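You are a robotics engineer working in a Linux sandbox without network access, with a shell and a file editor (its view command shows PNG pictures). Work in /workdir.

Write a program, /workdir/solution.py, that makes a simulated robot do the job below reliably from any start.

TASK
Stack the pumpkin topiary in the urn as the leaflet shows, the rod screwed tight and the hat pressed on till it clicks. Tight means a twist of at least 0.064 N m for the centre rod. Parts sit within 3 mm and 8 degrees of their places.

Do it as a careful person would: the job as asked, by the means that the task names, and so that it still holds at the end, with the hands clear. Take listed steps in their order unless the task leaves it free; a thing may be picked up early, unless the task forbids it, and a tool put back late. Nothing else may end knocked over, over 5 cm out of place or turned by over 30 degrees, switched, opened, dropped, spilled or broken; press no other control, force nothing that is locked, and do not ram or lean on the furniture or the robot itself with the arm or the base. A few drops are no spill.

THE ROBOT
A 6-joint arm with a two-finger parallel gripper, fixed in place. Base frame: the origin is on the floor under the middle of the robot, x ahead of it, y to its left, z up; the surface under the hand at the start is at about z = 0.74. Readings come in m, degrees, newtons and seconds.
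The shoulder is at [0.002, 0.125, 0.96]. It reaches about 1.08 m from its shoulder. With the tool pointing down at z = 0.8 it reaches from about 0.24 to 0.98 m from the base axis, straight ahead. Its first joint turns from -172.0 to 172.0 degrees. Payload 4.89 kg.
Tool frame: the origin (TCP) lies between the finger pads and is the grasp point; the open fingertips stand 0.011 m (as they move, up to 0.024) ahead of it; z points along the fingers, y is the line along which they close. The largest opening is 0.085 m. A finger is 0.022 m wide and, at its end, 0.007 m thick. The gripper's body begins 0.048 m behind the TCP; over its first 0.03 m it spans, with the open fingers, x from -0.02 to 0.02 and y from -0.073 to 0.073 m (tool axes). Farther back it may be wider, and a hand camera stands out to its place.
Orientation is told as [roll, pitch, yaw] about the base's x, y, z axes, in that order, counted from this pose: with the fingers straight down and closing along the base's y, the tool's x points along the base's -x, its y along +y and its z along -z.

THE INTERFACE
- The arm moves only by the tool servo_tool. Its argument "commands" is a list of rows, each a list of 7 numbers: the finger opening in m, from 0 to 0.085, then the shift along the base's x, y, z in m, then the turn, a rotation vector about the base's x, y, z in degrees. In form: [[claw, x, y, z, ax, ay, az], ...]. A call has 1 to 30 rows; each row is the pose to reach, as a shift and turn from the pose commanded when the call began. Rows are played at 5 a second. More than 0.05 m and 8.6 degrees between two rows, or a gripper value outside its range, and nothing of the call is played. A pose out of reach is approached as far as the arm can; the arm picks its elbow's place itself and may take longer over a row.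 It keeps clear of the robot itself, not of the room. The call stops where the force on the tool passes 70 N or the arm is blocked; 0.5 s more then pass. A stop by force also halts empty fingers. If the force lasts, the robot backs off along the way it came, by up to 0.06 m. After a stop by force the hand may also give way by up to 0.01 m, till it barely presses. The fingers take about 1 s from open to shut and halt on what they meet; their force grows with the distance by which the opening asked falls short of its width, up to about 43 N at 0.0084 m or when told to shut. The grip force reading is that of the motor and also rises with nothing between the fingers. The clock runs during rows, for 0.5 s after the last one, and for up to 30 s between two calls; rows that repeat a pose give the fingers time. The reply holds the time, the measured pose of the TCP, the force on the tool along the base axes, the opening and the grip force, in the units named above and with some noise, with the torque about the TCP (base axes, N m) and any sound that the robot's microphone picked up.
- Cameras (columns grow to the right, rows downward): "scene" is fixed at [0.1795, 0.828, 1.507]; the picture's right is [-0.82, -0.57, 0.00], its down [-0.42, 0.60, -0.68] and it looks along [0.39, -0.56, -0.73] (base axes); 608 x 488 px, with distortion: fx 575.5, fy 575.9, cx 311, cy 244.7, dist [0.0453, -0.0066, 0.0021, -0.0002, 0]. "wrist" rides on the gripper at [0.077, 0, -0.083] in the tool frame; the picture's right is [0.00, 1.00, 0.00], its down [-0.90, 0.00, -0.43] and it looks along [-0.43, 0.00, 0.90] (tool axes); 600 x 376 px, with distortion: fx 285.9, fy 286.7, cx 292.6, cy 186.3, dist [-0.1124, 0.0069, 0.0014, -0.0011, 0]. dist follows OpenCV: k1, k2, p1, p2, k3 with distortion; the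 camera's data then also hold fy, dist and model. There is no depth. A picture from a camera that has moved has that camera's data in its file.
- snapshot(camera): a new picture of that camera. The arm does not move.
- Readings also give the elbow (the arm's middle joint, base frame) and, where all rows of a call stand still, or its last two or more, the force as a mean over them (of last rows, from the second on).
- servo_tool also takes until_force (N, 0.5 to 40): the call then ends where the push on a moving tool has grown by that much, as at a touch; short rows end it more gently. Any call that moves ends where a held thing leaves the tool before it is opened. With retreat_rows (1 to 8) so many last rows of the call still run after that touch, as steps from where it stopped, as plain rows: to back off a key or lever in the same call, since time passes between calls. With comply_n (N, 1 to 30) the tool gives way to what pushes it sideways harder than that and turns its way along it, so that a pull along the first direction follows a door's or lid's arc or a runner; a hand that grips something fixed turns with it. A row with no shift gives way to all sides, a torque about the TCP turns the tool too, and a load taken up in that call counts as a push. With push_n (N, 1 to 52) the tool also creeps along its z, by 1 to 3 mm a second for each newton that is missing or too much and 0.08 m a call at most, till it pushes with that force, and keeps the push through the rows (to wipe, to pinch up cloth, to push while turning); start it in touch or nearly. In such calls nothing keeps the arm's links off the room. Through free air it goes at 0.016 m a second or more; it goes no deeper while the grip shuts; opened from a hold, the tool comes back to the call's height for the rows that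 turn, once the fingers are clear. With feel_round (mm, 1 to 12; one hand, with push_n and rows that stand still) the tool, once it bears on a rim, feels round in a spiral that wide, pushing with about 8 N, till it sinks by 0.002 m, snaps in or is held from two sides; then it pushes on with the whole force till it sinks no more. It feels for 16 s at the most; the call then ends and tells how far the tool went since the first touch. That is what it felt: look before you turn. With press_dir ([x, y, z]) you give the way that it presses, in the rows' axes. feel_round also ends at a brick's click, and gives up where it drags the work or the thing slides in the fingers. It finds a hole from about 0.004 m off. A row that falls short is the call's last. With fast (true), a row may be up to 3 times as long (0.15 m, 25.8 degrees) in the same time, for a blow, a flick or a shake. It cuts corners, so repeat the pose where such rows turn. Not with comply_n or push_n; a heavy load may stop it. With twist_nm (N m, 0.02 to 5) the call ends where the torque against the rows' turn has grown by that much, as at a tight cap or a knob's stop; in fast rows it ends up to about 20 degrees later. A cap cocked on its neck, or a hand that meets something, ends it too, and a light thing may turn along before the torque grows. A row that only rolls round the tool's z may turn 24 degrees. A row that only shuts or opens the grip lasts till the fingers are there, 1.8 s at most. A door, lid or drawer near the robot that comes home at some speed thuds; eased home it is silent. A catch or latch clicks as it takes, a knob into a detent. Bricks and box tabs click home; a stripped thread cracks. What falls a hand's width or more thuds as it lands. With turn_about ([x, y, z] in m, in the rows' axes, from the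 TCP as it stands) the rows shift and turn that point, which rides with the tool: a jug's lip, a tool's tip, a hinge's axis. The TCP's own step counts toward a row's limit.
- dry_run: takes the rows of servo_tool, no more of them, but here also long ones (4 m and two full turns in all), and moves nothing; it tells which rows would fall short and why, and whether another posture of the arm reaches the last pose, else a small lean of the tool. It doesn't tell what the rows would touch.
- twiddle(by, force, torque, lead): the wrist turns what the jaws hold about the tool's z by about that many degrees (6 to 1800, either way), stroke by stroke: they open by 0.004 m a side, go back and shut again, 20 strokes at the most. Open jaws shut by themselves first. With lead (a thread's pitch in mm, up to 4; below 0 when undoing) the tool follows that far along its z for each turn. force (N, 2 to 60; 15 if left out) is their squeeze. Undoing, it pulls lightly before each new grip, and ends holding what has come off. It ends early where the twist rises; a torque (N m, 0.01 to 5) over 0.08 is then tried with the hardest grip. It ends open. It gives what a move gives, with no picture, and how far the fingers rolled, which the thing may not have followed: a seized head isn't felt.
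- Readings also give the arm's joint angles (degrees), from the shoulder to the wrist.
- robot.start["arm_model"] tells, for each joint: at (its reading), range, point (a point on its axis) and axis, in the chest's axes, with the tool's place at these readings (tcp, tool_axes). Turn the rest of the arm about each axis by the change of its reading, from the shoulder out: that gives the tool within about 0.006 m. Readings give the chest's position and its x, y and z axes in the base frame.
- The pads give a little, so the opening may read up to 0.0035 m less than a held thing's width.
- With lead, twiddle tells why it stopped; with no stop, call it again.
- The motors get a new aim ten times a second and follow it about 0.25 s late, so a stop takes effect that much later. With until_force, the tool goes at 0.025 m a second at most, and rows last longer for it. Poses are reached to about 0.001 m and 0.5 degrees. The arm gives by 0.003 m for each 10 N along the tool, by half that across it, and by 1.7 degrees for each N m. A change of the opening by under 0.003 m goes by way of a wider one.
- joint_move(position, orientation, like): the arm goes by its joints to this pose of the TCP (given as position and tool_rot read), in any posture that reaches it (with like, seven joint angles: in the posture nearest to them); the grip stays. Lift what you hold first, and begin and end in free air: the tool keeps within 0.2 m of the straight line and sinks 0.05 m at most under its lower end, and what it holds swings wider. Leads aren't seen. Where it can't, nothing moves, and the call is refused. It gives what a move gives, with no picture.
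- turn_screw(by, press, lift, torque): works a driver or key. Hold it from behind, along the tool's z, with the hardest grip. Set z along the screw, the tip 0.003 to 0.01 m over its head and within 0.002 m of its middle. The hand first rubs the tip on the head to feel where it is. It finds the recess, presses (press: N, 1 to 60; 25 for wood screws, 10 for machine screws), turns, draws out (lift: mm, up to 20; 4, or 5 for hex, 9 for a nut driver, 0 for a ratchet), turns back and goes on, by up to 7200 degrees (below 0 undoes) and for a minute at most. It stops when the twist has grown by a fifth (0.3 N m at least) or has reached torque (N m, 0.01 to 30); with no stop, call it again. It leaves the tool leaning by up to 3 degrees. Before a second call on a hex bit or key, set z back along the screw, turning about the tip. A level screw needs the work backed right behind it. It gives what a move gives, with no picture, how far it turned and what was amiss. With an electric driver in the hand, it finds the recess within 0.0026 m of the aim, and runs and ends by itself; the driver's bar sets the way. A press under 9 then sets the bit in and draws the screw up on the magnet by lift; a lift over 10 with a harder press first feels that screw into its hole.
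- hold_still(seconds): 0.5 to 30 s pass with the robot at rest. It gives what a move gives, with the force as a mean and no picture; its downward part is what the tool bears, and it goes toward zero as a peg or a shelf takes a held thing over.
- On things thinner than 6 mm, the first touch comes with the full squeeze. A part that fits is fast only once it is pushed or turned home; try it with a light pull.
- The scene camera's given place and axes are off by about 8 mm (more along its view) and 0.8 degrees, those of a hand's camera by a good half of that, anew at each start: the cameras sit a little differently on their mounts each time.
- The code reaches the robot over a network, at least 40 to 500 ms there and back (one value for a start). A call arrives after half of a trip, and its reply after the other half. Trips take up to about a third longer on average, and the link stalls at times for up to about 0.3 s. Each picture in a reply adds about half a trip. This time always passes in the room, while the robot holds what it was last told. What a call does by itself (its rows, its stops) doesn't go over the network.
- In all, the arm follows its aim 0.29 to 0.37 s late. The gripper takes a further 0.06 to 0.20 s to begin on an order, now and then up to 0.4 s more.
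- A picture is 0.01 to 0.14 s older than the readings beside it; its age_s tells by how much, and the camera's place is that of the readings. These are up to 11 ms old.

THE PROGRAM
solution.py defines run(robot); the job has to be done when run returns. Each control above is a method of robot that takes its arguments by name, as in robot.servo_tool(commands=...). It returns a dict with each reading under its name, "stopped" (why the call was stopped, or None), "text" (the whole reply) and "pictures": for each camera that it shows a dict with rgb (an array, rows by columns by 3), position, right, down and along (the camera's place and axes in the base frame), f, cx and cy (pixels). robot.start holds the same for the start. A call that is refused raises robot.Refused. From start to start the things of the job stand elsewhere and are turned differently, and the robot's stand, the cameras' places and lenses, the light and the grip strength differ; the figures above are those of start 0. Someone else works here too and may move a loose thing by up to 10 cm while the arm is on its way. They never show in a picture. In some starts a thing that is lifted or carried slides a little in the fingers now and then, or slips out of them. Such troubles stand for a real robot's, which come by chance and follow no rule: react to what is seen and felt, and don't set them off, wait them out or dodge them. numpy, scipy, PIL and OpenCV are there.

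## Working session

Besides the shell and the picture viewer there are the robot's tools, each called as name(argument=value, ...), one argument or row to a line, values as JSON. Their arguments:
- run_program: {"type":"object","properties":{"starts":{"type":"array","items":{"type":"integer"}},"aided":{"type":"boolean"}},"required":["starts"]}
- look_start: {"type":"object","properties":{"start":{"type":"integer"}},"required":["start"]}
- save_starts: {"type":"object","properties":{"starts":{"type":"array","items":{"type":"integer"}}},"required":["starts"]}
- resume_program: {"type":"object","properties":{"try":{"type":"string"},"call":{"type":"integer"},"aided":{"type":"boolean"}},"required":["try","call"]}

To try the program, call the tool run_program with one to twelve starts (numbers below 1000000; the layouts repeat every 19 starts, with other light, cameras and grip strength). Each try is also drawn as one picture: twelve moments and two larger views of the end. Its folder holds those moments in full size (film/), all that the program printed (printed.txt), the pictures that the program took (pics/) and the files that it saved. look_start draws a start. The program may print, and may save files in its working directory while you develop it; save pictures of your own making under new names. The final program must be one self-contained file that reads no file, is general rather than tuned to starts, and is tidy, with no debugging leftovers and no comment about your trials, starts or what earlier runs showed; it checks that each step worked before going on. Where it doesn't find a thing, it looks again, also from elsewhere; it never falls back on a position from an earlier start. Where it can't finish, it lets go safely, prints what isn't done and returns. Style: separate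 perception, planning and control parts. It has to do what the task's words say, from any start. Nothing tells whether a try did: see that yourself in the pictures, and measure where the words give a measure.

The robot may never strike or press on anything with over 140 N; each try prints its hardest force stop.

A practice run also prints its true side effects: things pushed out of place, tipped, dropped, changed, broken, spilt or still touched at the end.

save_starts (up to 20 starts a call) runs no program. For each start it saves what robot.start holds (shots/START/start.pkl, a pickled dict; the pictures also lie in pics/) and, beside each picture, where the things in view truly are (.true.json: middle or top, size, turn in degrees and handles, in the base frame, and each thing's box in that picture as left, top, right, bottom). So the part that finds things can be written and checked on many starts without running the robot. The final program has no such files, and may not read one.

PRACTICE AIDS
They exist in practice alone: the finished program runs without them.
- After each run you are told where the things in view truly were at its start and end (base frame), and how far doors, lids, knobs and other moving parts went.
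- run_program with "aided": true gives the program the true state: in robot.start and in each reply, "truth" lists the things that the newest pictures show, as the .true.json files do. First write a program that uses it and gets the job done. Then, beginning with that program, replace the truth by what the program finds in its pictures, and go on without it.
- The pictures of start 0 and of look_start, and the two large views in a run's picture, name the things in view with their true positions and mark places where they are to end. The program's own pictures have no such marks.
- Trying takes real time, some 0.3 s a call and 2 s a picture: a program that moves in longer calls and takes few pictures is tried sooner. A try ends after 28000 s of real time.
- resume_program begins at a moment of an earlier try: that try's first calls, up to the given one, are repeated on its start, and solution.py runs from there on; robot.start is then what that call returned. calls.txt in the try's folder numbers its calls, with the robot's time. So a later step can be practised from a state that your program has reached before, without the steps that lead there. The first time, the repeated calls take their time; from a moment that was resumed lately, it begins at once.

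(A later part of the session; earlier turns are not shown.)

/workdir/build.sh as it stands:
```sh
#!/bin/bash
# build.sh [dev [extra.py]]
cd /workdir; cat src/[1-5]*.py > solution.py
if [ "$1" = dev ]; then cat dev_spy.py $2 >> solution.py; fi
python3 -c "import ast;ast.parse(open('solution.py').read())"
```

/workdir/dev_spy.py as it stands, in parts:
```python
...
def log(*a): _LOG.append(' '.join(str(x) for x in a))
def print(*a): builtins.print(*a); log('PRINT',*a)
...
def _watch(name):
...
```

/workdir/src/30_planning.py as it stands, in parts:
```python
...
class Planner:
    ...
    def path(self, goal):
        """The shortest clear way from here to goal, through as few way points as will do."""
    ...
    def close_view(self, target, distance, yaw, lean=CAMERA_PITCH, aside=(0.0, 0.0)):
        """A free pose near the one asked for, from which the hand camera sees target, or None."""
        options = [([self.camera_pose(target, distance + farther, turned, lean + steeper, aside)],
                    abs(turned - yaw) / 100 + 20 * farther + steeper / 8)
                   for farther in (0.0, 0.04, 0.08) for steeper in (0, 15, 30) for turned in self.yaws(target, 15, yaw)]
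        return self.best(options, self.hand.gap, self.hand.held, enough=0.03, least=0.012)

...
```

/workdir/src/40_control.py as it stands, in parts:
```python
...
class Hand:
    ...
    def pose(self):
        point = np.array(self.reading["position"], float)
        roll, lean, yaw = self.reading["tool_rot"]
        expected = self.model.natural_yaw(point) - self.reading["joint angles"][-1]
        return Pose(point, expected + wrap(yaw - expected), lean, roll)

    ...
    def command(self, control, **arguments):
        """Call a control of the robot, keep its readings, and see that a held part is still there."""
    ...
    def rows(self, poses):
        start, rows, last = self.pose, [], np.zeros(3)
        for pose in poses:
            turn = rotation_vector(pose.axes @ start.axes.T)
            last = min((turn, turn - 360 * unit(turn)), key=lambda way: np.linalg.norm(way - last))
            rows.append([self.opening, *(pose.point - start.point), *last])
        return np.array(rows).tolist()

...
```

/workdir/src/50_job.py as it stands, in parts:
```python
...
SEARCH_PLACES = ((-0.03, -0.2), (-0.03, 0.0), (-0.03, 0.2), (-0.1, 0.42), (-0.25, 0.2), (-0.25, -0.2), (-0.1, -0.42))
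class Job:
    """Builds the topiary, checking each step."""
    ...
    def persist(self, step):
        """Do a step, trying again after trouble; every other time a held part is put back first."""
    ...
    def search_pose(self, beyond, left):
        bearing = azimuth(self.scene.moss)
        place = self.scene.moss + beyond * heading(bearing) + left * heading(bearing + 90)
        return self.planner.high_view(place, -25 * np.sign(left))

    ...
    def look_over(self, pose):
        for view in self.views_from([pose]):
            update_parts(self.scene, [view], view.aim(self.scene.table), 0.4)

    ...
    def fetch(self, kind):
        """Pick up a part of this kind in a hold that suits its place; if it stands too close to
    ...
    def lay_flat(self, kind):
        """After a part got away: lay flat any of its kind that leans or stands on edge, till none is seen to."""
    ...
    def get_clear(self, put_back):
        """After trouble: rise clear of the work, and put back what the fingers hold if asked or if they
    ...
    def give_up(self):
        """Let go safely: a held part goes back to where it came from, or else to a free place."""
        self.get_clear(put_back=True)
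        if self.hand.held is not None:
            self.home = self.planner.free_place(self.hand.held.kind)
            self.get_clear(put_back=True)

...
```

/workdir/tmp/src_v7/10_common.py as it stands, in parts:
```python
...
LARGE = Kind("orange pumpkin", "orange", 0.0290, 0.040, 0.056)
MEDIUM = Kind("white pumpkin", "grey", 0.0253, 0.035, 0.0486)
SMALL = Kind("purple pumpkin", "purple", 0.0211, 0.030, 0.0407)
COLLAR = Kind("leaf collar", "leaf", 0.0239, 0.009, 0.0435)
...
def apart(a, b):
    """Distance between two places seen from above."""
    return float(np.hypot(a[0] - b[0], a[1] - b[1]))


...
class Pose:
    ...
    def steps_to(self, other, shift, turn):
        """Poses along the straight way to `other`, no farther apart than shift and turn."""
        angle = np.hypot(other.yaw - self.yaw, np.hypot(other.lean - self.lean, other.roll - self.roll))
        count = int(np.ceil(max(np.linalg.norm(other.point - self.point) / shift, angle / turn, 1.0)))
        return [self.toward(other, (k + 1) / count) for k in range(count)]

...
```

```bash
cd /workdir && cat src/20_perception.py; cat exp17.py; cat dev_spy.py
```

```text
# =============================================================================
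# 2. Perception
# =============================================================================

# Colours as log(red / green) and log(blue / green), once the table's wood has set the white balance.
WOOD_TINT = (0.22, -0.33)
TINTS = {"wood": [WOOD_TINT, (0.27, -0.45), (0.16, -0.2)], "grey": [(0.01, -0.02)], "moss": [(-0.16, -0.41)],
         "leaf": [(-0.31, -0.85)], "orange": [(0.70, -1.2), (0.6, -0.65)], "purple": [(0.6, 1.0), (0.3, 0.55)]}
TONE_AXES = np.array([[1 / 3, 1 / 3, 1 / 3], [1, -1, 0], [0, -1, 1]], np.float32)
DARK_LEVEL = 8.0
HAT_PROFILE = [(0.0277, 0.0), (0.0277, 0.0036), (0.016, 0.005), (0.0135, 0.017), (0.0005, 0.056)]
ROD_PROFILE = [(0.0055, 0.0), (0.0059, 0.004), (0.0059, 0.133), (0.004, 0.136)]


class View:
    """A picture with the place of its camera; `mount` corrects that place in the camera's axes."""

    def __init__(self, picture, mount=np.zeros(6), hulls=()):
        self.rgb = cv2.GaussianBlur(np.asarray(picture["rgb"], np.float32), (0, 0), 0.6)
        self.focal = np.array([picture["f"], picture.get("fy", picture["f"])], float)
        self.middle = np.array([picture["cx"], picture["cy"]], float)
        self.lens = np.array(picture.get("dist", np.zeros(5)), float)
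        self.given_position = np.array(picture["position"], float)
        self.given_axes = Rotation.from_matrix([picture["right"], picture["down"], picture["along"]]).as_matrix()
        self.hulls = hulls
        self.correct(mount)

    def correct(self, mount):
        self.mount = mount
        self.position = self.given_position + mount[:3] @ self.given_axes
        self.axes = rotation(mount[3:]) @ self.given_axes
        vars(self).pop("clear", None)

    def project(self, points):
        local = (points - self.position) @ self.axes.T
        depth = np.maximum(local[..., 2], 1e-3)
        x, y = np.clip(local[..., 0] / depth, -1.8, 1.8), np.clip(local[..., 1] / depth, -1.8, 1.8)
        k1, k2, p1, p2, k3 = self.lens
        r2 = x * x + y * y
        radial = 1 + r2 * (k1 + r2 * (k2 + r2 * k3))
        bent = [x * radial + 2 * p1 * x * y + p2 * (r2 + 2 * x * x),
                y * radial + 2 * p2 * x * y + p1 * (r2 + 2 * y * y)]
        return np.stack(bent, -1) * self.focal + self.middle

    def line_pixels(self, points, tangents):
        """Where points on lines are in the picture, and the lines' normals there."""
        pixels = self.project(points)
        along = unit(self.project(points + 1e-4 * tangents) - pixels)
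        return pixels, np.stack([along[..., 1], -along[..., 0]], -1)

    def aim(self, z):
        """The place at height z in the middle of the picture."""
        return self.position + self.axes[2] * (z - self.position[2]) / min(self.axes[2][2], -0.1)

    @cached_property
    def clear(self):
        """1 where the picture is not covered by the robot's own fingers."""
        mask = np.pad(np.ones(np.subtract(self.rgb.shape[:2], 4), np.uint8), 2)
        for corners in self.hulls:
            cv2.fillConvexPoly(mask, cv2.convexHull(self.project(corners).round().astype(np.int32)), 0)
        return mask.astype(np.float32)

    @cached_property
    def tone(self):
        """Brightness and two tints on a log scale, with the wood at its usual values."""
        tone = np.log(self.rgb + DARK_LEVEL) @ TONE_AXES.T
        some = tone[::3, ::3].reshape(-1, 3)
        wood = some[(some[:, 0] > 4.2) & (np.abs(some[:, 1:] - WOOD_TINT) < (0.19, 0.2)).all(1)]
        usual = np.median(wood, 0) if len(wood) > 200 else np.array([5.0, *WOOD_TINT])
        return (tone - usual + (0.0, *WOOD_TINT)).astype(np.float32)

    @cached_property
    def colours(self):
        """For each colour's name, 1 where the picture has that colour."""
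        tint = self.tone[..., 1:]
        miss = np.array([np.min([np.linalg.norm(tint - np.float32(each), axis=-1) for each in tints], 0)
                         for tints in TINTS.values()])
        masks = {name: miss.argmin(0) == k for k, name in enumerate(TINTS)}
        masks["black"] = self.tone[..., 0] < -0.7 - 1.5 * np.linalg.norm(tint - (0.08, -0.05), axis=-1)
        return {name: mask.astype(np.float32) for name, mask in masks.items()}

    @cached_property
    def slopes(self):
        """How the tone changes along the columns and along the rows."""
        tone = cv2.GaussianBlur(self.tone * np.float32([1.0, 2.0, 2.0]), (0, 0), 0.8)
        return [cv2.Sobel(tone, cv2.CV_32F, dx, 1 - dx, scale=1 / 4) for dx in (1, 0)]


def sample(image, pixels, method=cv2.INTER_LINEAR):
    """Values of an image at an array of pixels; zero outside it."""
    flat = pixels.reshape(-1, 2).astype(np.float32)
    rows = np.resize(flat, (-(-len(flat) // 512), 512, 2))
    values = cv2.remap(image, rows, None, method).reshape((-1,) + image.shape[2:])
    return values[:len(flat)].reshape(pixels.shape[:-1] + image.shape[2:])


# ---- What the things look like ----------------------------------------------


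@lru_cache(maxsize=None)
def surface(kind):
    """Points on a part's surface, in its own frame."""
    angles = np.arange(0, 360, LOBE / 16 if kind in PUMPKINS else 1.25)[:, None]
    if kind in PUMPKINS:
        latitude = np.radians(np.linspace(-88, 88, 37))
        girth = np.cos(latitude) ** 0.75
        groove = 0.17 * (1 - np.abs(np.sin(np.radians(4 * angles))) ** 0.37)
        radii = kind.radius * (0.3 + 0.7 * girth) * (1 - groove * girth ** 0.67)
        heights = kind.height / 2 * np.sin(latitude)
    elif kind is COLLAR:
        radii = np.interp(np.abs(wrap(angles, LOBE)), [0, 7.5, 15, 22.5], [0.0176, 0.0211, 0.0232, kind.radius])
        heights = np.array([-0.003, kind.height / 2])
    else:
        profile = np.array(HAT_PROFILE if kind is HAT else ROD_PROFILE)
        if kind is HAT:
            profile = np.vstack([profile[:-2], np.linspace(profile[-2], profile[-1], 24)])
        radii, heights = profile[:, 0], profile[:, 1] - kind.height / 2
    return (heading(angles) * radii[..., None] + heights[:, None] * UP).reshape(-1, 3)


def outline(kind, eye, count=96):
    """Evenly spaced points and tangents on a part's outline as an eye sees it, in its own frame."""
    points = surface(kind)
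    middle = -0.016 * UP if kind is HAT else np.zeros(3)
    along = unit(middle - eye)
    plane = turn_between(UP, -along)[:, :2]
    flat = (points - eye) @ plane / ((points - eye) @ along)[:, None]
    if kind is ROD:
        order = cv2.convexHull(flat.astype(np.float32), returnPoints=False)[:, 0]
    else:
        sector = (np.arctan2(flat[:, 1], flat[:, 0]) / (2 * np.pi) % 1 * count).astype(int)
        order = np.lexsort((np.hypot(*flat.T), sector))
        order = order[np.append(np.diff(sector[order]) != 0, True)]
    order = np.append(order, order[0])
    length = np.append(0, np.cumsum(np.linalg.norm(np.diff(flat[order], axis=0), axis=1)))
    even = np.linspace(0, length[-1], count, endpoint=False)
    chosen = np.stack([np.interp(even, length, column) for column in points[order].T], -1)
    flat = (chosen - eye) @ plane / ((chosen - eye) @ along)[:, None]
    return chosen, unit(np.roll(flat, -1, 0) - np.roll(flat, 1, 0)) @ plane.T


def circle(radius, z, count, facing=None, least=0.0):
    """Points and tangents of a level circle; with `facing`, only its side toward that direction."""
    angles = np.arange(count) * 360 / count
    if facing is not None:
        angles = angles[heading(angles) @ facing > least]
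    return radius * heading(angles) + z * UP, heading(angles + 90)


def segment(a, b, count):
    return np.linspace(a, b, count), np.tile(unit(np.subtract(b, a)), (count, 1))


def bore_rims(kind, eye):
    """The near rim of a part's bore, and as much of the far rim as shows through it."""
    near, far = np.sign(eye[2]) * (kind.height / 2 - 0.001 * (kind is not COLLAR)) * np.array([1, -1])
    points, tangents = circle(BORE_RADIUS, far, 28)
    crossing = points + (eye - points) * (near - far) / (eye[2] - far)
    shown = np.hypot(crossing[:, 0], crossing[:, 1]) < BORE_RADIUS - 0.0008
    return [circle(BORE_RADIUS, near, 28), (points[shown], tangents[shown])]


def lines_of(thing, view):
    """Points and tangents, in the thing's own frame, of the lines that it shows in a view."""
    kind, eye = thing.kind, thing.to_own(view.position)
    if kind is MOSS:
        lines = [circle(kind.radius, 0.0, 180)]
    elif kind in (TRAY, PLINTH):
        x, y = np.array(TRAY_SIZE) / 2 if kind is TRAY else (kind.radius, kind.radius)
        corner = TRAY_CORNER if kind is TRAY else 0.002
        lines = [segment((side * x, corner - y, 0), (side * x, y - corner, 0), 30) for side in (-1, 1)]
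        lines += [segment((corner - x, side * y, 0), (x - corner, side * y, 0), 30) for side in (-1, 1)]
    elif kind is LEAFLET:
        slope = 0.08 * np.array([np.tan(np.radians(LEAFLET_LEAN)), 0, 1])
        left, right = np.array([0, kind.radius, 0]), np.array([0, -kind.radius, 0])
        lines = [segment(left, right, 60), segment(left, left + slope, 10), segment(right, right + slope, 10)]
    else:
        lines = [outline(kind, eye)]
        if kind is HAT:
            lines += [circle(radius, z - kind.height / 2, 40, unit(eye), least)
                      for (radius, z), least in zip(HAT_PROFILE[2:4], (-0.1, -0.25))]
        elif kind in STACK and abs(unit(eye)[2]) > 0.5:
            lines += bore_rims(kind, eye)
    return np.vstack([points for points, _ in lines]), np.vstack([tangents for _, tangents in lines])


# ---- Measuring a thing by its edges -----------------------------------------


def nearest_edges(view, pixels, normals, reach, brightness_counts):
    """Along each normal, how far off the clearest edge is (in pixels) and how far it can be trusted."""
    offsets = np.arange(-reach - 1, reach + 1.01, 0.25)
    colours = sample(view.rgb, pixels[:, None] + normals[:, None] * offsets[:, None], cv2.INTER_CUBIC)
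    tone = colours / (colours.mean(1, keepdims=True) + DARK_LEVEL) @ TONE_AXES.T * (brightness_counts, 2.0, 2.0)
    step = np.linalg.norm(tone[:, 8:] - tone[:, :-8], axis=-1)
    offsets = offsets[4:-4]
    peaks = (step >= np.roll(step, 1, 1)) & (step > np.roll(step, -1, 1))
    peaks[:, [0, -1]] = False
    best = np.argmax(peaks * step * np.exp(-0.7 * (offsets / reach) ** 2), 1)
    strength = (peaks * step)[np.arange(len(best)), best]
    return offsets[best], np.clip((strength - 0.03) / 0.12, 0, 1)


@dataclass
class Measurement:
    thing: Thing
    support: float       # share of the visible lines that the pictures confirm
    visible: float       # share of the lines that are in the pictures


def measure(thing, views, shift_spread, turn_spread=0.0, mount_spread=0.0, reaches=(4, 2.5, 1.5)):
    """Fit a thing's lines to the edges in the views. The spreads tell how far off its place, its
    attitude and the camera's mount may be; a corrected mount is left in the views."""
    spread = np.concatenate([np.broadcast_to(shift_spread, 3), np.broadcast_to(turn_spread, 3),
                             np.broadcast_to(mount_spread, 6)])
    free, mount = np.flatnonzero(spread), views[0].mount
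    brightness_counts = 1.0 if thing.kind in KIT else 0.0

    def posed(values):
        change = np.zeros(12)
        change[free] = values * spread[free]
        if spread[6:].any():
            for view in views:
                view.correct(mount + change[6:])
        return thing.moved(change[:3], change[3:6])

    def misses(values):
        now = posed(values)
        return np.concatenate([np.sum((view.project(now.to_base(own)) - found) * normals, 1)
                               for view, own, found, normals, _ in pairs])

    def residuals(values):
        miss = misses(values)
        softened = np.sign(miss) * np.sqrt(np.log1p((3 * miss / reach) ** 2))
        return np.append(0.7 * softened * np.sqrt(trust), values)

    values = np.zeros(len(free))
    for reach in reaches:
        now, pairs, total = posed(values), [], 0
        for view in views:
            own, tangents = lines_of(now, view)
            pixels, normals = view.line_pixels(now.to_base(own), tangents @ now.frame.T)
            shown = sample(view.clear, pixels) > 0.99
            total += len(own)
            if shown.sum() > 4:
                offsets, trust = nearest_edges(view, pixels[shown], normals[shown], reach, brightness_counts)
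                found = pixels[shown] + normals[shown] * offsets[:, None]
                pairs.append((view, own[shown], found, normals[shown], trust))
        if not pairs:
            return Measurement(thing, 0.0, 0.0)
        trust = np.concatenate([pair[-1] for pair in pairs])
        values = optimize.least_squares(residuals, values, max_nfev=10, ftol=1e-4).x
    pixel = min(np.linalg.norm(view.position - thing.centre) / view.focal[0] for view in views)
    support = np.mean((np.abs(misses(values)) < np.clip(0.00075 / pixel, 0.8, 1.4)) * np.minimum(1, 2 * trust))
    return Measurement(posed(values), float(support), len(trust) / total)


def edge_agreement(view, pixels, normals):
    """From 0 to 1: how clearly an edge runs through each pixel, square to its normal."""
    dx, dy = (sample(slope, pixels) for slope in view.slopes)
    x, y = normals[..., :1], normals[..., 1:]
    across, along = np.linalg.norm(dx * x + dy * y, axis=-1), np.linalg.norm(dx * y - dy * x, axis=-1)
    excess = np.maximum(across - along, 0)
    return excess / (excess + 0.06 + 0.5 * along) * sample(view.clear, pixels)


def best_match(thing, views, reach, turns=(0.0,)):
    """The thing, shifted on its level by up to `reach` and turned about its axis, to suit the views best."""
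    scales = [(view.project(thing.centre + 1e-3 * np.eye(3)[:2]) - view.project(thing.centre)) / 1e-3 for view in views]
    shifts = square_grid(np.arange(-reach, reach + 1e-6, 1.2 / np.abs(scales).max())).reshape(-1, 3)
    rated = []
    for turn in turns:
        turned, score = thing.moved(0.0, turn * thing.axis), 0.0
        for view in views:
            own, tangents = (array[::2] for array in lines_of(turned, view))
            normals = view.line_pixels(turned.to_base(own), tangents @ turned.frame.T)[1]
            score += edge_agreement(view, view.project(turned.to_base(own) + shifts[:, None]), normals).mean(1)
        rated.append((score.max(), turned.moved(shifts[score.argmax()])))
    return max(rated, key=lambda pair: pair[0])[1]

def _run(robot):
    job=Job(robot); job.persist(job.survey); sc,hand=job.scene,job.hand
    rng=np.random.default_rng(int(abs(hand.pose.point[0])*1e6)); job.rod_above=lambda:0.085
    names={LARGE:'large',MEDIUM:'medium',SMALL:'small',HAT:'witch'}; alive=list(names); out=[]
    for n in range(14):
        if not alive: break
        kind=alive[n%len(alive)]; log('CYCLE',n)
        try: job.persist(lambda: hand.held is not None or job.fetch(kind))
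        except Trouble: out.append(names[kind]+':nofetch'); alive.remove(kind); continue
        start=hand.pose; look=job.planner.close_view(sc.moss,0.3,start.yaw,start.lean,(0.0,-0.3))
        route=job.planner.path(look)
        poses=[p for a,b in zip([start]+route,route) for p in a.steps_to(b,hand.ROW_SHIFT,hand.ROW_TURN)][:27]
        k=int(rng.integers(0,len(poses))); poses=poses[:k+3]; rows=hand.rows(poses)
        for r in rows[k:]: r[0]=0.085
        z=poses[min(k+1,len(poses)-1)].point[2]; hand.held=None; hand.opening=0.085
        hand.command(robot.servo_tool,commands=rows+rows[-1:]); job.get_clear(False); t=[]
        for place in SEARCH_PLACES:
            job.look_over(job.search_pose(*place)); t=[t for t in robot.truth if t['name'].startswith(names[kind])]
            if t: break
        out.append('%s %.2f>%s'%(names[kind],z,'lost' if not t else '%d@%.3f r%.2f'%(t[0]['tilt'],t[0]['centre'][2],apart(t[0]['centre'],sc.moss))))
        if not t or 5<t[0]['tilt']<175 or t[0]['centre'][2]>.78: alive.remove(kind)
    print('; '.join(out))


import pickle,builtins,traceback,inspect,time as _time
_LOG=[]
def log(*a): _LOG.append(' '.join(str(x) for x in a))
def print(*a): builtins.print(*a); log('PRINT',*a)
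KINDS={'large':LARGE,'medium':MEDIUM,'small':SMALL,'leaf ':COLLAR,'centre':ROD,'witch':HAT}
SKIP=('time_s','position','tool_rot','force','wrist_torque','grip_width','finger_force','joint angles','elbow','chest position','chest axes',"joints allow a turn about the tool's z of",'mean force','text','stopped','truth','pictures')
_SKIPF=('f','where','note','command','play','follow','go','view_from','views_from','<listcomp>','<genexpr>','hand_view','overview','persist','build','run','_run','wrapped','add_next_part','keep')
def where():
    fr=inspect.currentframe(); out=[]
    while fr is not None and fr.f_code.co_name!='build':
        if fr.f_code.co_name not in _SKIPF: out.append(fr.f_code.co_name)
        fr=fr.f_back
    return '.'.join(out[::-1][-2:]) if fr is not None else 'end'
class Spy:
    def __init__(s,robot): s.r=robot; s.start=robot.start; s.Refused=robot.Refused; s.log=[]; s.last=robot.start; s.truth=robot.start.get('truth') or []; s.n=0; s.dry=0; s.job=None; s.keep(robot.start)
    def keep(s,r):
        for c,p in r.get('pictures',{}).items():
            p=dict(p); p['rgb']=cv2.imencode('.png',p['rgb'])[1]; j=s.job
            s.log.append(dict(tag=where(),cam=c,pic=p,truth=r.get('truth'),reading={k:v for k,v in s.last.items() if k not in('pictures','truth','text')},
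              mount=None if j is None else j.eyes.mount.copy(),moss=None if j is None else j.scene.moss,mounted=0 if j is None else j.scene.mounted,
              held=None if j is None or j.hand.held is None else (j.hand.held.kind.name,j.hand.held.centre,j.hand.held.frame)))
    def __getattr__(s,n):
        def f(**kw):
            r=getattr(s.r,n)(**kw); s.n+=1
            if n=='snapshot': s.keep(r); s.truth=r.get('truth') or []; log('  #',s.n,'PIC',len(s.log)-1,kw['camera'],where())
            elif n!='dry_run':
                s.last=r; h=s.job.hand.held
                foot='' if h is None else 'foot %.4f'%Pose(np.array(r['position']),*r['tool_rot'][::-1]).to_base(h.foot)[2]
                log('  .',s.n,where(),r['time_s'],r['position'],r['tool_rot'],'F',r.get('mean force',r['force']),'T',r['wrist_torque'],'g',r['grip_width'],r['finger_force'],foot,'dry%d'%s.dry if s.dry else '',(r['stopped'] or '').replace('the force on the tool changed by as much as was asked','TOUCH')[:90].split(';')[0],{k:v for k,v in r.items() if k not in SKIP and not k.startswith('stopped')} or ''); s.dry=0
            else: s.dry+=1
            return r
        return f
    def save(s): pickle.dump(s.log,open('log.pkl','wb')); open('log.txt','w').write('\n'.join(_LOG)+'\n')
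def _err(thing):
    T=[t for t in SPY.truth if (thing.kind is MOSS and 'urn' in t['name']) or any(t['name'].startswith(k) and v is thing.kind for k,v in KINDS.items())]
    if not T: return ''
    t=min(T,key=lambda t:np.linalg.norm(t['centre']-thing.centre)); d=(thing.centre-t['centre'])*1e3
    return 'err %s truetilt %s yawerr %.1f'%(d.round(1),t['tilt'],wrap(thing.yaw-t['yaw'],45))
def _watch(name):
    fn=globals()[name]
    def wrapped(*a,**k):
        r=fn(*a,**k)
        if name=='confirm' and inspect.currentframe().f_back.f_code.co_name!='pick': return r
        if isinstance(r,Measurement): log('M',name,r.thing.kind.name,r.thing.centre.round(4),'tilt %.1f sup %.2f vis %.2f'%(r.thing.tilt,r.support,r.visible),'moved',((r.thing.centre-getattr(a[0],'centre',r.thing.centre))*1e3).round(1),_err(r.thing))
        elif name=='update_parts': log('M',name,[(p.kind.name[:6],p.centre[:2].round(3).tolist()) for p in r],'known',len(a[0].loose))
        elif name=='measure_moss': log('M moss',r,'' if r is None else ((r-a[1])*1e3).round(1),'' if r is None else _err(Thing(MOSS,r)))
        elif name=='update_furnishings': s=a[0]; log('M furn',None if s.leaflet is None else (s.leaflet.centre.round(3),round(s.leaflet.yaw)),[(t.centre[:2].round(3),round(t.yaw)) for t in s.trays],s.cloth_distance is not None)
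        else: log('M',name,r)
        return r
    globals()[name]=wrapped
for _n in ('confirm','measure_held','rod_is_down','measure_moss','update_parts','calibrate','update_furnishings','measure_urn_yaw','shows_on_stack'): _watch(_n)
_run=run; _init=Job.__init__
def _init2(self,robot): _init(self,robot); robot.job=self
Job.__init__=_init2
def run(robot):
    global SPY
    SPY=Spy(robot); t0=_time.process_time()
    try: _run(SPY)
    except Exception: log(traceback.format_exc()); raise
    finally: log('CPU',_time.process_time()-t0); SPY.save()
```

```bash
cd /workdir && cat exp16.py; cat tmp/sum.py; cat lg.sh; cat tmp/ed.py; ls runs | tail -30
```

```text
_watch('measure_fallen_collar'); _watch('find_leaf_patches')
def _run(robot):
    job=Job(robot); sc,hand=job.scene,job.hand
    hand.follow([hand.pose.raised(.08)]); sc.mounted=2; job.rod_is_tight=True
    job.persist(job.survey)
    try: job.lay_out_collars()
    except Trouble as t: print(t)
import re,glob,sys,numpy as np
for f in sorted(sum([glob.glob(f'runs/{p}*/log.txt') for p in sys.argv[1:]],[])):
    L=open(f).read().splitlines(); pecks=[]; n=0; sup={}; fmax=0; dry=0; notes=[]
    for i,l in enumerate(L):
        if 'find_mouth.feel_along' in l: n+=1
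        if 'slide_on.feel_along' in l and n: pecks.append(n); n=0
        m=re.match(r'M (confirm|measure_held|calibrate) .*sup ([\d.]+)',l)
        if m: sup.setdefault(m[1],[]).append(float(m[2]))
        m=re.search(r' F \[(.*?)\]',l)
        if m: fmax=max(fmax,np.linalg.norm([float(x) for x in m[1].split(',')]))
        m=re.search(r'dry(\d+)',l)
        if m: dry=max(dry,int(m[1]))
        if 'pick.feel_along' in l and 'TOUCH' in l: notes.append('picktouch#'+l.split()[1])
        if 'slide_on.give_way' in l or ('give_way.load' in l and 'slide_on' in L[i-1]): notes.append('stick#'+l.split()[1])
        if 'heard' in l and 'snap' not in l: notes.append(l.split()[1]+re.search(r"'heard': ('.*?')",l)[1])
        if l.startswith('M shows_on_stack False'): notes.append('notshown')
    print(f[5:-8],'pecks',pecks,'minsup',{k[:4]:sorted(v)[:2] if k=='confirm' else min(v) for k,v in sup.items() if k!='calibrate'},'F%.1f'%fmax,'dry',dry,L[-1][:7],notes)
#!/bin/bash
# lg.sh run pattern before after
grep -m${5:-1} -B$3 -A$4 -- "$2" runs/$1/log.txt | sed 's/  */ /g; s/, /,/g; s/stopped in row/row/' | cut -c1-${W:-190}
def sub(path, old, new):
    path='/workdir/src/'+path
    s = open(path).read()
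    assert s.count(old) == 1, (s.count(old), path, old[:70])
    open(path, 'w').write(s.replace(old, new))
def between(path, a, b, new):
    path='/workdir/src/'+path
    s = open(path).read()
    assert s.count(a) == 1, (s.count(a), a)
    i = s.index(a); j = len(s) if b is None else s.index(b, i + 1)
    open(path, 'w').write(s[:i] + new + s[j:])
045_start77
045_start78
045_start79
045_start80
045_start81
046_start0
046_start12
046_start3
046_start7
047_start200
047_start201
047_start202
047_start203
047_start204
047_start205
047_start206
047_start207
047_start208
047_start209
047_start210
047_start211
048_start200
048_start204
048_start206
049_start200
049_start204
050_start200
050_start204
050_start206
050_start61
```

```bash
cd /workdir && cat > exp20.py <<'EOF'

_watch('measure_fallen'); _watch('find_patches')
DROP=[SMALL,SMALL,SMALL,COLLAR]
def _run(robot):
    job=Job(robot); job.persist(job.survey); sc,hand=job.scene,job.hand
    rng=np.random.default_rng(int(abs(hand.pose.point[0])*1e6)); job.rod_above=lambda:0.085
    names={LARGE:'large',MEDIUM:'medium',SMALL:'small',COLLAR:'leaf'}; out=[]; alive=set(DROP)
    def state(kind):
        t=[]
        for place in SEARCH_PLACES:
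            job.look_over(job.search_pose(*place)); t=[t for t in robot.truth if t['name'].startswith(names[kind])]
            if len(t)==1+(kind is COLLAR): break
        return t
    def txt(T): return 'lost' if not T else '+'.join('%d@%.3f r%.2f'%(t['tilt'],t['centre'][2],apart(t['centre'],sc.moss)) for t in T)
    for n in range(8):
        kind=DROP[n%len(DROP)]
        if kind not in alive: continue
        log('CYCLE',n)
        try: job.persist(lambda: hand.held is not None or job.fetch(kind))
        except Trouble: out.append(names[kind]+':nofetch'); alive.remove(kind); continue
        start=hand.pose; look=job.planner.close_view(sc.moss,0.3,start.yaw,start.lean,(0.0,-0.3))
        route=job.planner.path(look)
        poses=[p for a,b in zip([start]+route,route) for p in a.steps_to(b,hand.ROW_SHIFT,hand.ROW_TURN)][:27]
        k=int(rng.integers(0,len(poses))); poses=poses[:k+3]; rows=hand.rows(poses)
        for r in rows[k:]: r[0]=0.085
        hand.held=None; hand.opening=0.085
        hand.command(robot.servo_tool,commands=rows+rows[-1:]); job.get_clear(False)
        t=state(kind); s='%d %s %s'%(n,names[kind],txt(t)); log('DROPPED',s)
        if not t: alive.remove(kind); out.append(s); continue
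        try: job.persist(lambda: job.lay_flat(kind))
        except Trouble: s+=' GAVEUP'; job.give_up()
        t2=state(kind)
        if txt(t2)!=txt(t): s+=' > '+txt(t2)
        out.append(s); log('LAID',s)
        if not t2 or any(5<x['tilt']<175 or x['centre'][2]>.78 for x in t2): alive.remove(kind)
    print('; '.join(out))
EOF
./build.sh dev exp20.py
```

```text
(no output)
```

run_program(
  starts=[82,83,84,85,86,87],
  aided=true,
)

```text
start 82: the program ran to its end; ended at 503 s after 500 calls; force stops 0; side effects: tp small on the floor; picture: runs/051_start82/film.png
truly, at the start (base frame, m): granite urn middle [0.66, 0.241, 0.781], turned 87.0 degrees; large bored pumpkin middle [0.77, -0.005, 0.76], turned -89.0 degrees; leaf collar middle [0.55, 0.241, 0.744], turned 120.0 degrees; medium bored pumpkin middle [0.76, 0.134, 0.757], turned 23.0 degrees; leaf collar middle [0.544, 0.517, 0.744], turned 93.0 degrees; small bored pumpkin middle [0.549, 0.164, 0.755], turned 42.0 degrees; centre rod middle [0.689, 0.374, 0.814], turned -89.0 degrees; witch hat middle [0.692, 0.448, 0.772], turned -18.0 degrees; pumpkin tray middle [0.63, 0.02, 0.746], turned -90.0 degrees; purple t-shirt middle [0.782, -0.205, 0.776], its own corners (two of the hem, then the upper outer ends) [[0.783, -0.125, 0.742], [0.793, -0.197, 0.742], [0.69, -0.252, 0.741], [0.865, -0.15, 0.741]], the middle of its top edge [0.769, -0.287, 0.745], 19% lying open
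truly, at the end (base frame, m): granite urn middle [0.66, 0.241, 0.781], turned 87.0 degrees; large bored pumpkin middle [0.77, -0.005, 0.76], turned -89.0 degrees; leaf collar middle [0.549, 0.245, 0.744], turned 120.0 degrees; medium bored pumpkin middle [0.76, 0.134, 0.757], turned 23.0 degrees; leaf collar middle [0.544, 0.517, 0.744], turned 93.0 degrees; centre rod middle [0.689, 0.374, 0.814], turned -89.0 degrees; witch hat middle [0.692, 0.448, 0.772], turned -18.0 degrees; pumpkin tray middle [0.63, 0.02, 0.746], turned -90.0 degrees; topiary leaflet middle [0.917, 0.213, 0.873], turned -89.0 degrees; purple t-shirt middle [0.782, -0.205, 0.776], its own corners (two of the hem, then the upper outer ends) [[0.783, -0.125, 0.742], [0.793, -0.197, 0.742], [0.69, -0.252, 0.741], [0.865, -0.15, 0.741]], the middle of its top edge [0.769, -0.287, 0.745], 19% lying open
0 small 67@0.761 r0.14 > 0@0.755 r0.21; 1 small 180@0.755 r0.50 > 180@0.755 r0.22; 2 small 117@0.021 r0.30 > 114@0.021 r0.24; 3 leaf 0@0.744 r0.11+0@0.744 r0.30; 7 leaf 0@0.744 r0.11+0@0.744 r0.30

start 83: the program ran to its end; ended at 1106 s after 1034 calls; force stops 0; side effects: none; picture: runs/051_start83/film.png
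truly, at the start (base frame, m): granite urn middle [0.687, 0.415, 0.781], turned -169.0 degrees; large bored pumpkin middle [0.679, 0.228, 0.765], turned -13.0 degrees; leaf collar middle [0.545, 0.482, 0.744], turned 18.0 degrees; medium bored pumpkin middle [0.402, 0.379, 0.757], turned 157.0 degrees; leaf collar middle [0.472, 0.754, 0.744], turned 79.0 degrees; small bored pumpkin middle [0.517, 0.327, 0.755], turned 51.0 degrees; centre rod middle [0.635, 0.565, 0.814], turned -90.0 degrees; witch hat middle [0.635, 0.632, 0.772], turned 132.0 degrees
truly, at the end (base frame, m): granite urn middle [0.687, 0.415, 0.781], turned -169.0 degrees; large bored pumpkin middle [0.679, 0.228, 0.765], turned -13.0 degrees; leaf collar middle [0.572, 0.455, 0.744], turned -42.0 degrees; medium bored pumpkin middle [0.402, 0.379, 0.757], turned 157.0 degrees; leaf collar middle [0.472, 0.754, 0.744], turned 79.0 degrees; small bored pumpkin middle [0.515, 0.373, 0.755], turned -93.0 degrees; centre rod middle [0.635, 0.565, 0.814], turned -90.0 degrees; witch hat middle [0.635, 0.632, 0.772], turned 132.0 degrees; topiary leaflet middle [0.875, 0.41, 0.873], turned -90.0 degrees; pumpkin tray middle [0.597, 0.205, 0.746], turned -99.0 degrees; purple t-shirt middle [0.732, -0.005, 0.776], its own corners (two of the hem, then the upper outer ends) [[0.732, 0.075, 0.742], [0.743, 0.002, 0.742], [0.64, -0.052, 0.741], [0.815, 0.05, 0.741]], the middle of its top edge [0.719, -0.087, 0.745], 19% lying open
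Trying again: the purple pumpkin is no longer where it was.
Trying again: the purple pumpkin is no longer where it was.
0 small 180@0.755 r0.18; 1 small 0@0.755 r0.12 > 0@0.755 r0.18; 2 small 180@0.755 r0.09 > 180@0.755 r0.19; 3 leaf 180@0.744 r0.11+0@0.744 r0.40; 4 small 0@0.755 r0.15 > 0@0.755 r0.17; 5 small 180@0.755 r0.21 > 180@0.755 r0.18; 6 small 180@0.755 r0.11 > 180@0.755 r0.18; 7 leaf 180@0.744 r0.12+0@0.744 r0.40

start 84: the program ran to its end; ended at 1089 s after 990 calls; force stops 0; side effects: none; picture: runs/051_start84/film.png
truly, at the start (base frame, m): granite urn middle [0.568, 0.349, 0.781], turned -18.0 degrees; large bored pumpkin middle [0.7, 0.298, 0.76], turned 73.0 degrees; leaf collar middle [0.453, 0.36, 0.744], turned 88.0 degrees; medium bored pumpkin middle [0.63, 0.151, 0.761], turned -72.0 degrees; leaf collar middle [0.4, 0.496, 0.744], turned -109.0 degrees; small bored pumpkin middle [0.401, 0.177, 0.755], turned -15.0 degrees; centre rod middle [0.635, 0.515, 0.814], turned -90.0 degrees; witch hat middle [0.697, 0.391, 0.768], turned -145.0 degrees; pumpkin tray middle [0.58, 0.17, 0.746], turned -90.0 degrees; trimming tray middle [0.58, 0.55, 0.752], turned -90.0 degrees; topiary leaflet middle [0.875, 0.36, 0.873], turned -90.0 degrees
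truly, at the end (base frame, m): granite urn middle [0.593, 0.367, 0.781], turned -22.0 degrees; large bored pumpkin middle [0.708, 0.294, 0.76], turned 75.0 degrees; leaf collar middle [0.507, 0.426, 0.744], turned 86.0 degrees; medium bored pumpkin middle [0.63, 0.151, 0.761], turned -72.0 degrees; leaf collar middle [0.4, 0.496, 0.744], turned -109.0 degrees; small bored pumpkin middle [0.399, 0.285, 0.755], turned 179.0 degrees; centre rod middle [0.635, 0.515, 0.814], turned -90.0 degrees; witch hat middle [0.697, 0.392, 0.768], turned -145.0 degrees; pumpkin tray middle [0.58, 0.17, 0.746], turned -90.0 degrees; purple t-shirt middle [0.732, -0.055, 0.776], its own corners (two of the hem, then the upper outer ends) [[0.732, 0.025, 0.742], [0.743, -0.048, 0.742], [0.64, -0.102, 0.741], [0.815, 0.0, 0.741]], the middle of its top edge [0.719, -0.137, 0.745], 19% lying open; topiary leaflet middle [0.875, 0.36, 0.873], turned -90.0 degrees
Trying again: the views of the urn do not agree.
Trying again: the purple pumpkin is no longer where it was.
0 small 180@0.755 r0.27; 1 small 23@0.758 r0.12 > 0@0.755 r0.21; 2 small 0@0.755 r0.14 > 0@0.755 r0.22; 3 leaf 0@0.744 r0.13+0@0.744 r0.23; 4 small 33@0.759 r0.13 > 0@0.755 r0.22; 5 small 180@0.755 r0.29 > 180@0.755 r0.21; 6 small 0@0.755 r0.10 > 0@0.755 r0.21; 7 leaf 0@0.744 r0.10+0@0.744 r0.23

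start 85: the program ran to its end; ended at 768 s after 671 calls; force stops 0; side effects: tp small on the floor; picture: runs/051_start85/film.png
truly, at the start (base frame, m): granite urn middle [0.38, -0.617, 0.781], turned 176.0 degrees; large bored pumpkin middle [0.286, -0.45, 0.76], turned -131.0 degrees; leaf collar middle [0.381, -0.466, 0.744], turned -87.0 degrees; medium bored pumpkin middle [0.326, -0.763, 0.757], turned 69.0 degrees; leaf collar middle [0.567, -0.632, 0.748], turned -109.0 degrees; small bored pumpkin middle [0.149, -0.501, 0.755], turned 169.0 degrees; centre rod middle [0.521, -0.68, 0.814], turned 179.0 degrees; witch hat middle [0.467, -0.775, 0.768], turned 110.0 degrees
truly, at the end (base frame, m): granite urn middle [0.315, -0.659, 0.781], turned 172.0 degrees; large bored pumpkin middle [0.285, -0.445, 0.76], turned -137.0 degrees; leaf collar middle [0.42, -0.512, 0.744], turned -78.0 degrees; medium bored pumpkin middle [0.326, -0.763, 0.757], turned 69.0 degrees; leaf collar middle [0.567, -0.632, 0.748], turned -109.0 degrees; centre rod middle [0.521, -0.68, 0.814], turned 179.0 degrees; witch hat middle [0.467, -0.775, 0.768], turned 110.0 degrees; pumpkin tray middle [0.165, -0.646, 0.746], turned 174.0 degrees; topiary leaflet middle [0.36, -0.925, 0.873], turned -180.0 degrees; purple t-shirt middle [-0.055, -0.782, 0.776], its own corners (two of the hem, then the upper outer ends) [[0.025, -0.782, 0.742], [-0.048, -0.793, 0.742], [-0.102, -0.69, 0.741], [0.0, -0.865, 0.741]], the middle of its top edge [-0.137, -0.769, 0.745], 20% lying open
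Trying again: the fingers cannot get at the purple pumpkin.
Trying again: the fingers cannot get at the purple pumpkin.
Trying again: the fingers cannot get at the purple pumpkin.
Trying again: the fingers cannot get at the purple pumpkin.
Trying again: the fingers cannot get at the purple pumpkin.
Trying again: the fingers cannot get at the purple pumpkin.
Trying again: the fingers cannot get at the purple pumpkin.
Trying again: the fingers cannot get at the purple pumpkin.
Trying again: the fingers cannot get at the purple pumpkin.
Trying again: the fingers cannot get at the purple pumpkin.
Trying again: the fingers cannot get at the purple pumpkin.
Trying again: the fingers cannot get at the purple pumpkin.
0 small 180@0.755 r0.14 GAVEUP; 1 small 0@0.755 r0.36 > 0@0.755 r0.22; 2 small 90@0.021 r1.27 GAVEUP > 90@0.021 r1.25; 3 leaf 0@0.744 r0.11+0@0.748 r0.19; 7 leaf 0@0.744 r0.11+0@0.748 r0.19

start 86: the program ran to its end; ended at 1331 s after 1019 calls; force stops 0; side effects: none; picture: runs/051_start86/film.png
truly, at the start (base frame, m): granite urn middle [0.561, 0.272, 0.781], turned -149.0 degrees; large bored pumpkin middle [0.713, 0.157, 0.76], turned -95.0 degrees; leaf collar middle [0.544, 0.411, 0.748], turned -112.0 degrees; medium bored pumpkin middle [0.559, 0.076, 0.761], turned -38.0 degrees; leaf collar middle [0.702, 0.314, 0.744], turned -88.0 degrees; small bored pumpkin middle [0.412, 0.247, 0.755], turned -31.0 degrees; centre rod middle [0.635, 0.415, 0.814], turned -90.0 degrees; witch hat middle [0.478, 0.598, 0.768], turned -3.0 degrees
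truly, at the end (base frame, m): granite urn middle [0.561, 0.272, 0.781], turned -149.0 degrees; large bored pumpkin middle [0.713, 0.157, 0.76], turned -95.0 degrees; leaf collar middle [0.558, 0.399, 0.748], turned -113.0 degrees; medium bored pumpkin middle [0.559, 0.076, 0.761], turned -38.0 degrees; leaf collar middle [0.702, 0.314, 0.744], turned -88.0 degrees; small bored pumpkin middle [0.43, 0.2, 0.755], turned -1.0 degrees; centre rod middle [0.635, 0.415, 0.814], turned -90.0 degrees; witch hat middle [0.478, 0.598, 0.768], turned -3.0 degrees; pumpkin tray middle [0.58, 0.07, 0.746], turned -90.0 degrees; purple t-shirt middle [0.732, -0.155, 0.776], its own corners (two of the hem, then the upper outer ends) [[0.732, -0.075, 0.742], [0.743, -0.148, 0.742], [0.64, -0.202, 0.741], [0.815, -0.1, 0.741]], the middle of its top edge [0.719, -0.237, 0.745], 19% lying open; topiary leaflet middle [0.863, 0.237, 0.873], turned -90.0 degrees
0 small 0@0.755 r0.14 > 0@0.755 r0.15; 1 small 0@0.755 r0.32 > 0@0.755 r0.15; 2 small 0@0.825 r0.04 > 0@0.755 r0.15; 3 leaf 0@0.748 r0.13+0@0.744 r0.15; 4 small 180@0.755 r0.24 > 180@0.755 r0.15; 5 small 0@0.755 r0.16; 6 small 0@0.825 r0.03 > 0@0.755 r0.15; 7 leaf 0@0.748 r0.13+0@0.744 r0.15

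start 87: the program ran to its end; ended at 526 s after 536 calls; force stops 0; side effects: tp small on the floor; picture: runs/051_start87/film.png
truly, at the start (base frame, m): granite urn middle [0.269, -0.675, 0.781], turned 94.0 degrees; large bored pumpkin middle [0.276, -0.791, 0.76], turned -132.0 degrees; leaf collar middle [0.39, -0.502, 0.744], turned -91.0 degrees; medium bored pumpkin middle [0.089, -0.73, 0.761], turned 47.0 degrees; leaf collar middle [0.6, -0.637, 0.744], turned -70.0 degrees; small bored pumpkin middle [0.105, -0.617, 0.759], turned -11.0 degrees; centre rod middle [0.415, -0.735, 0.814], turned -180.0 degrees; witch hat middle [0.511, -0.819, 0.768], turned 171.0 degrees
truly, at the end (base frame, m): granite urn middle [0.269, -0.675, 0.781], turned 94.0 degrees; large bored pumpkin middle [0.276, -0.791, 0.76], turned -132.0 degrees; leaf collar middle [0.317, -0.471, 0.744], turned -45.0 degrees; medium bored pumpkin middle [0.087, -0.732, 0.761], turned 46.0 degrees; leaf collar middle [0.6, -0.637, 0.744], turned -70.0 degrees; centre rod middle [0.415, -0.735, 0.814], turned -180.0 degrees; witch hat middle [0.511, -0.819, 0.768], turned 171.0 degrees; pumpkin tray middle [0.065, -0.677, 0.746], turned -174.0 degrees; purple t-shirt middle [-0.155, -0.832, 0.776], its own corners (two of the hem, then the upper outer ends) [[-0.075, -0.832, 0.742], [-0.148, -0.843, 0.742], [-0.202, -0.74, 0.741], [-0.1, -0.915, 0.741]], the middle of its top edge [-0.237, -0.819, 0.745], 19% lying open; topiary leaflet middle [0.26, -0.975, 0.873], turned -180.0 degrees
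Trying again: the purple pumpkin is no longer where it was.
0 small 0@0.759 r0.20 > 0@0.755 r0.22; 1 small 90@0.021 r1.32 > 90@0.021 r1.27; 3 leaf 16@0.754 r0.14+0@0.744 r0.33 > 0@0.744 r0.21+0@0.744 r0.33; 7 leaf 22@0.753 r0.11+0@0.744 r0.33 > 0@0.744 r0.21+0@0.744 r0.33
```

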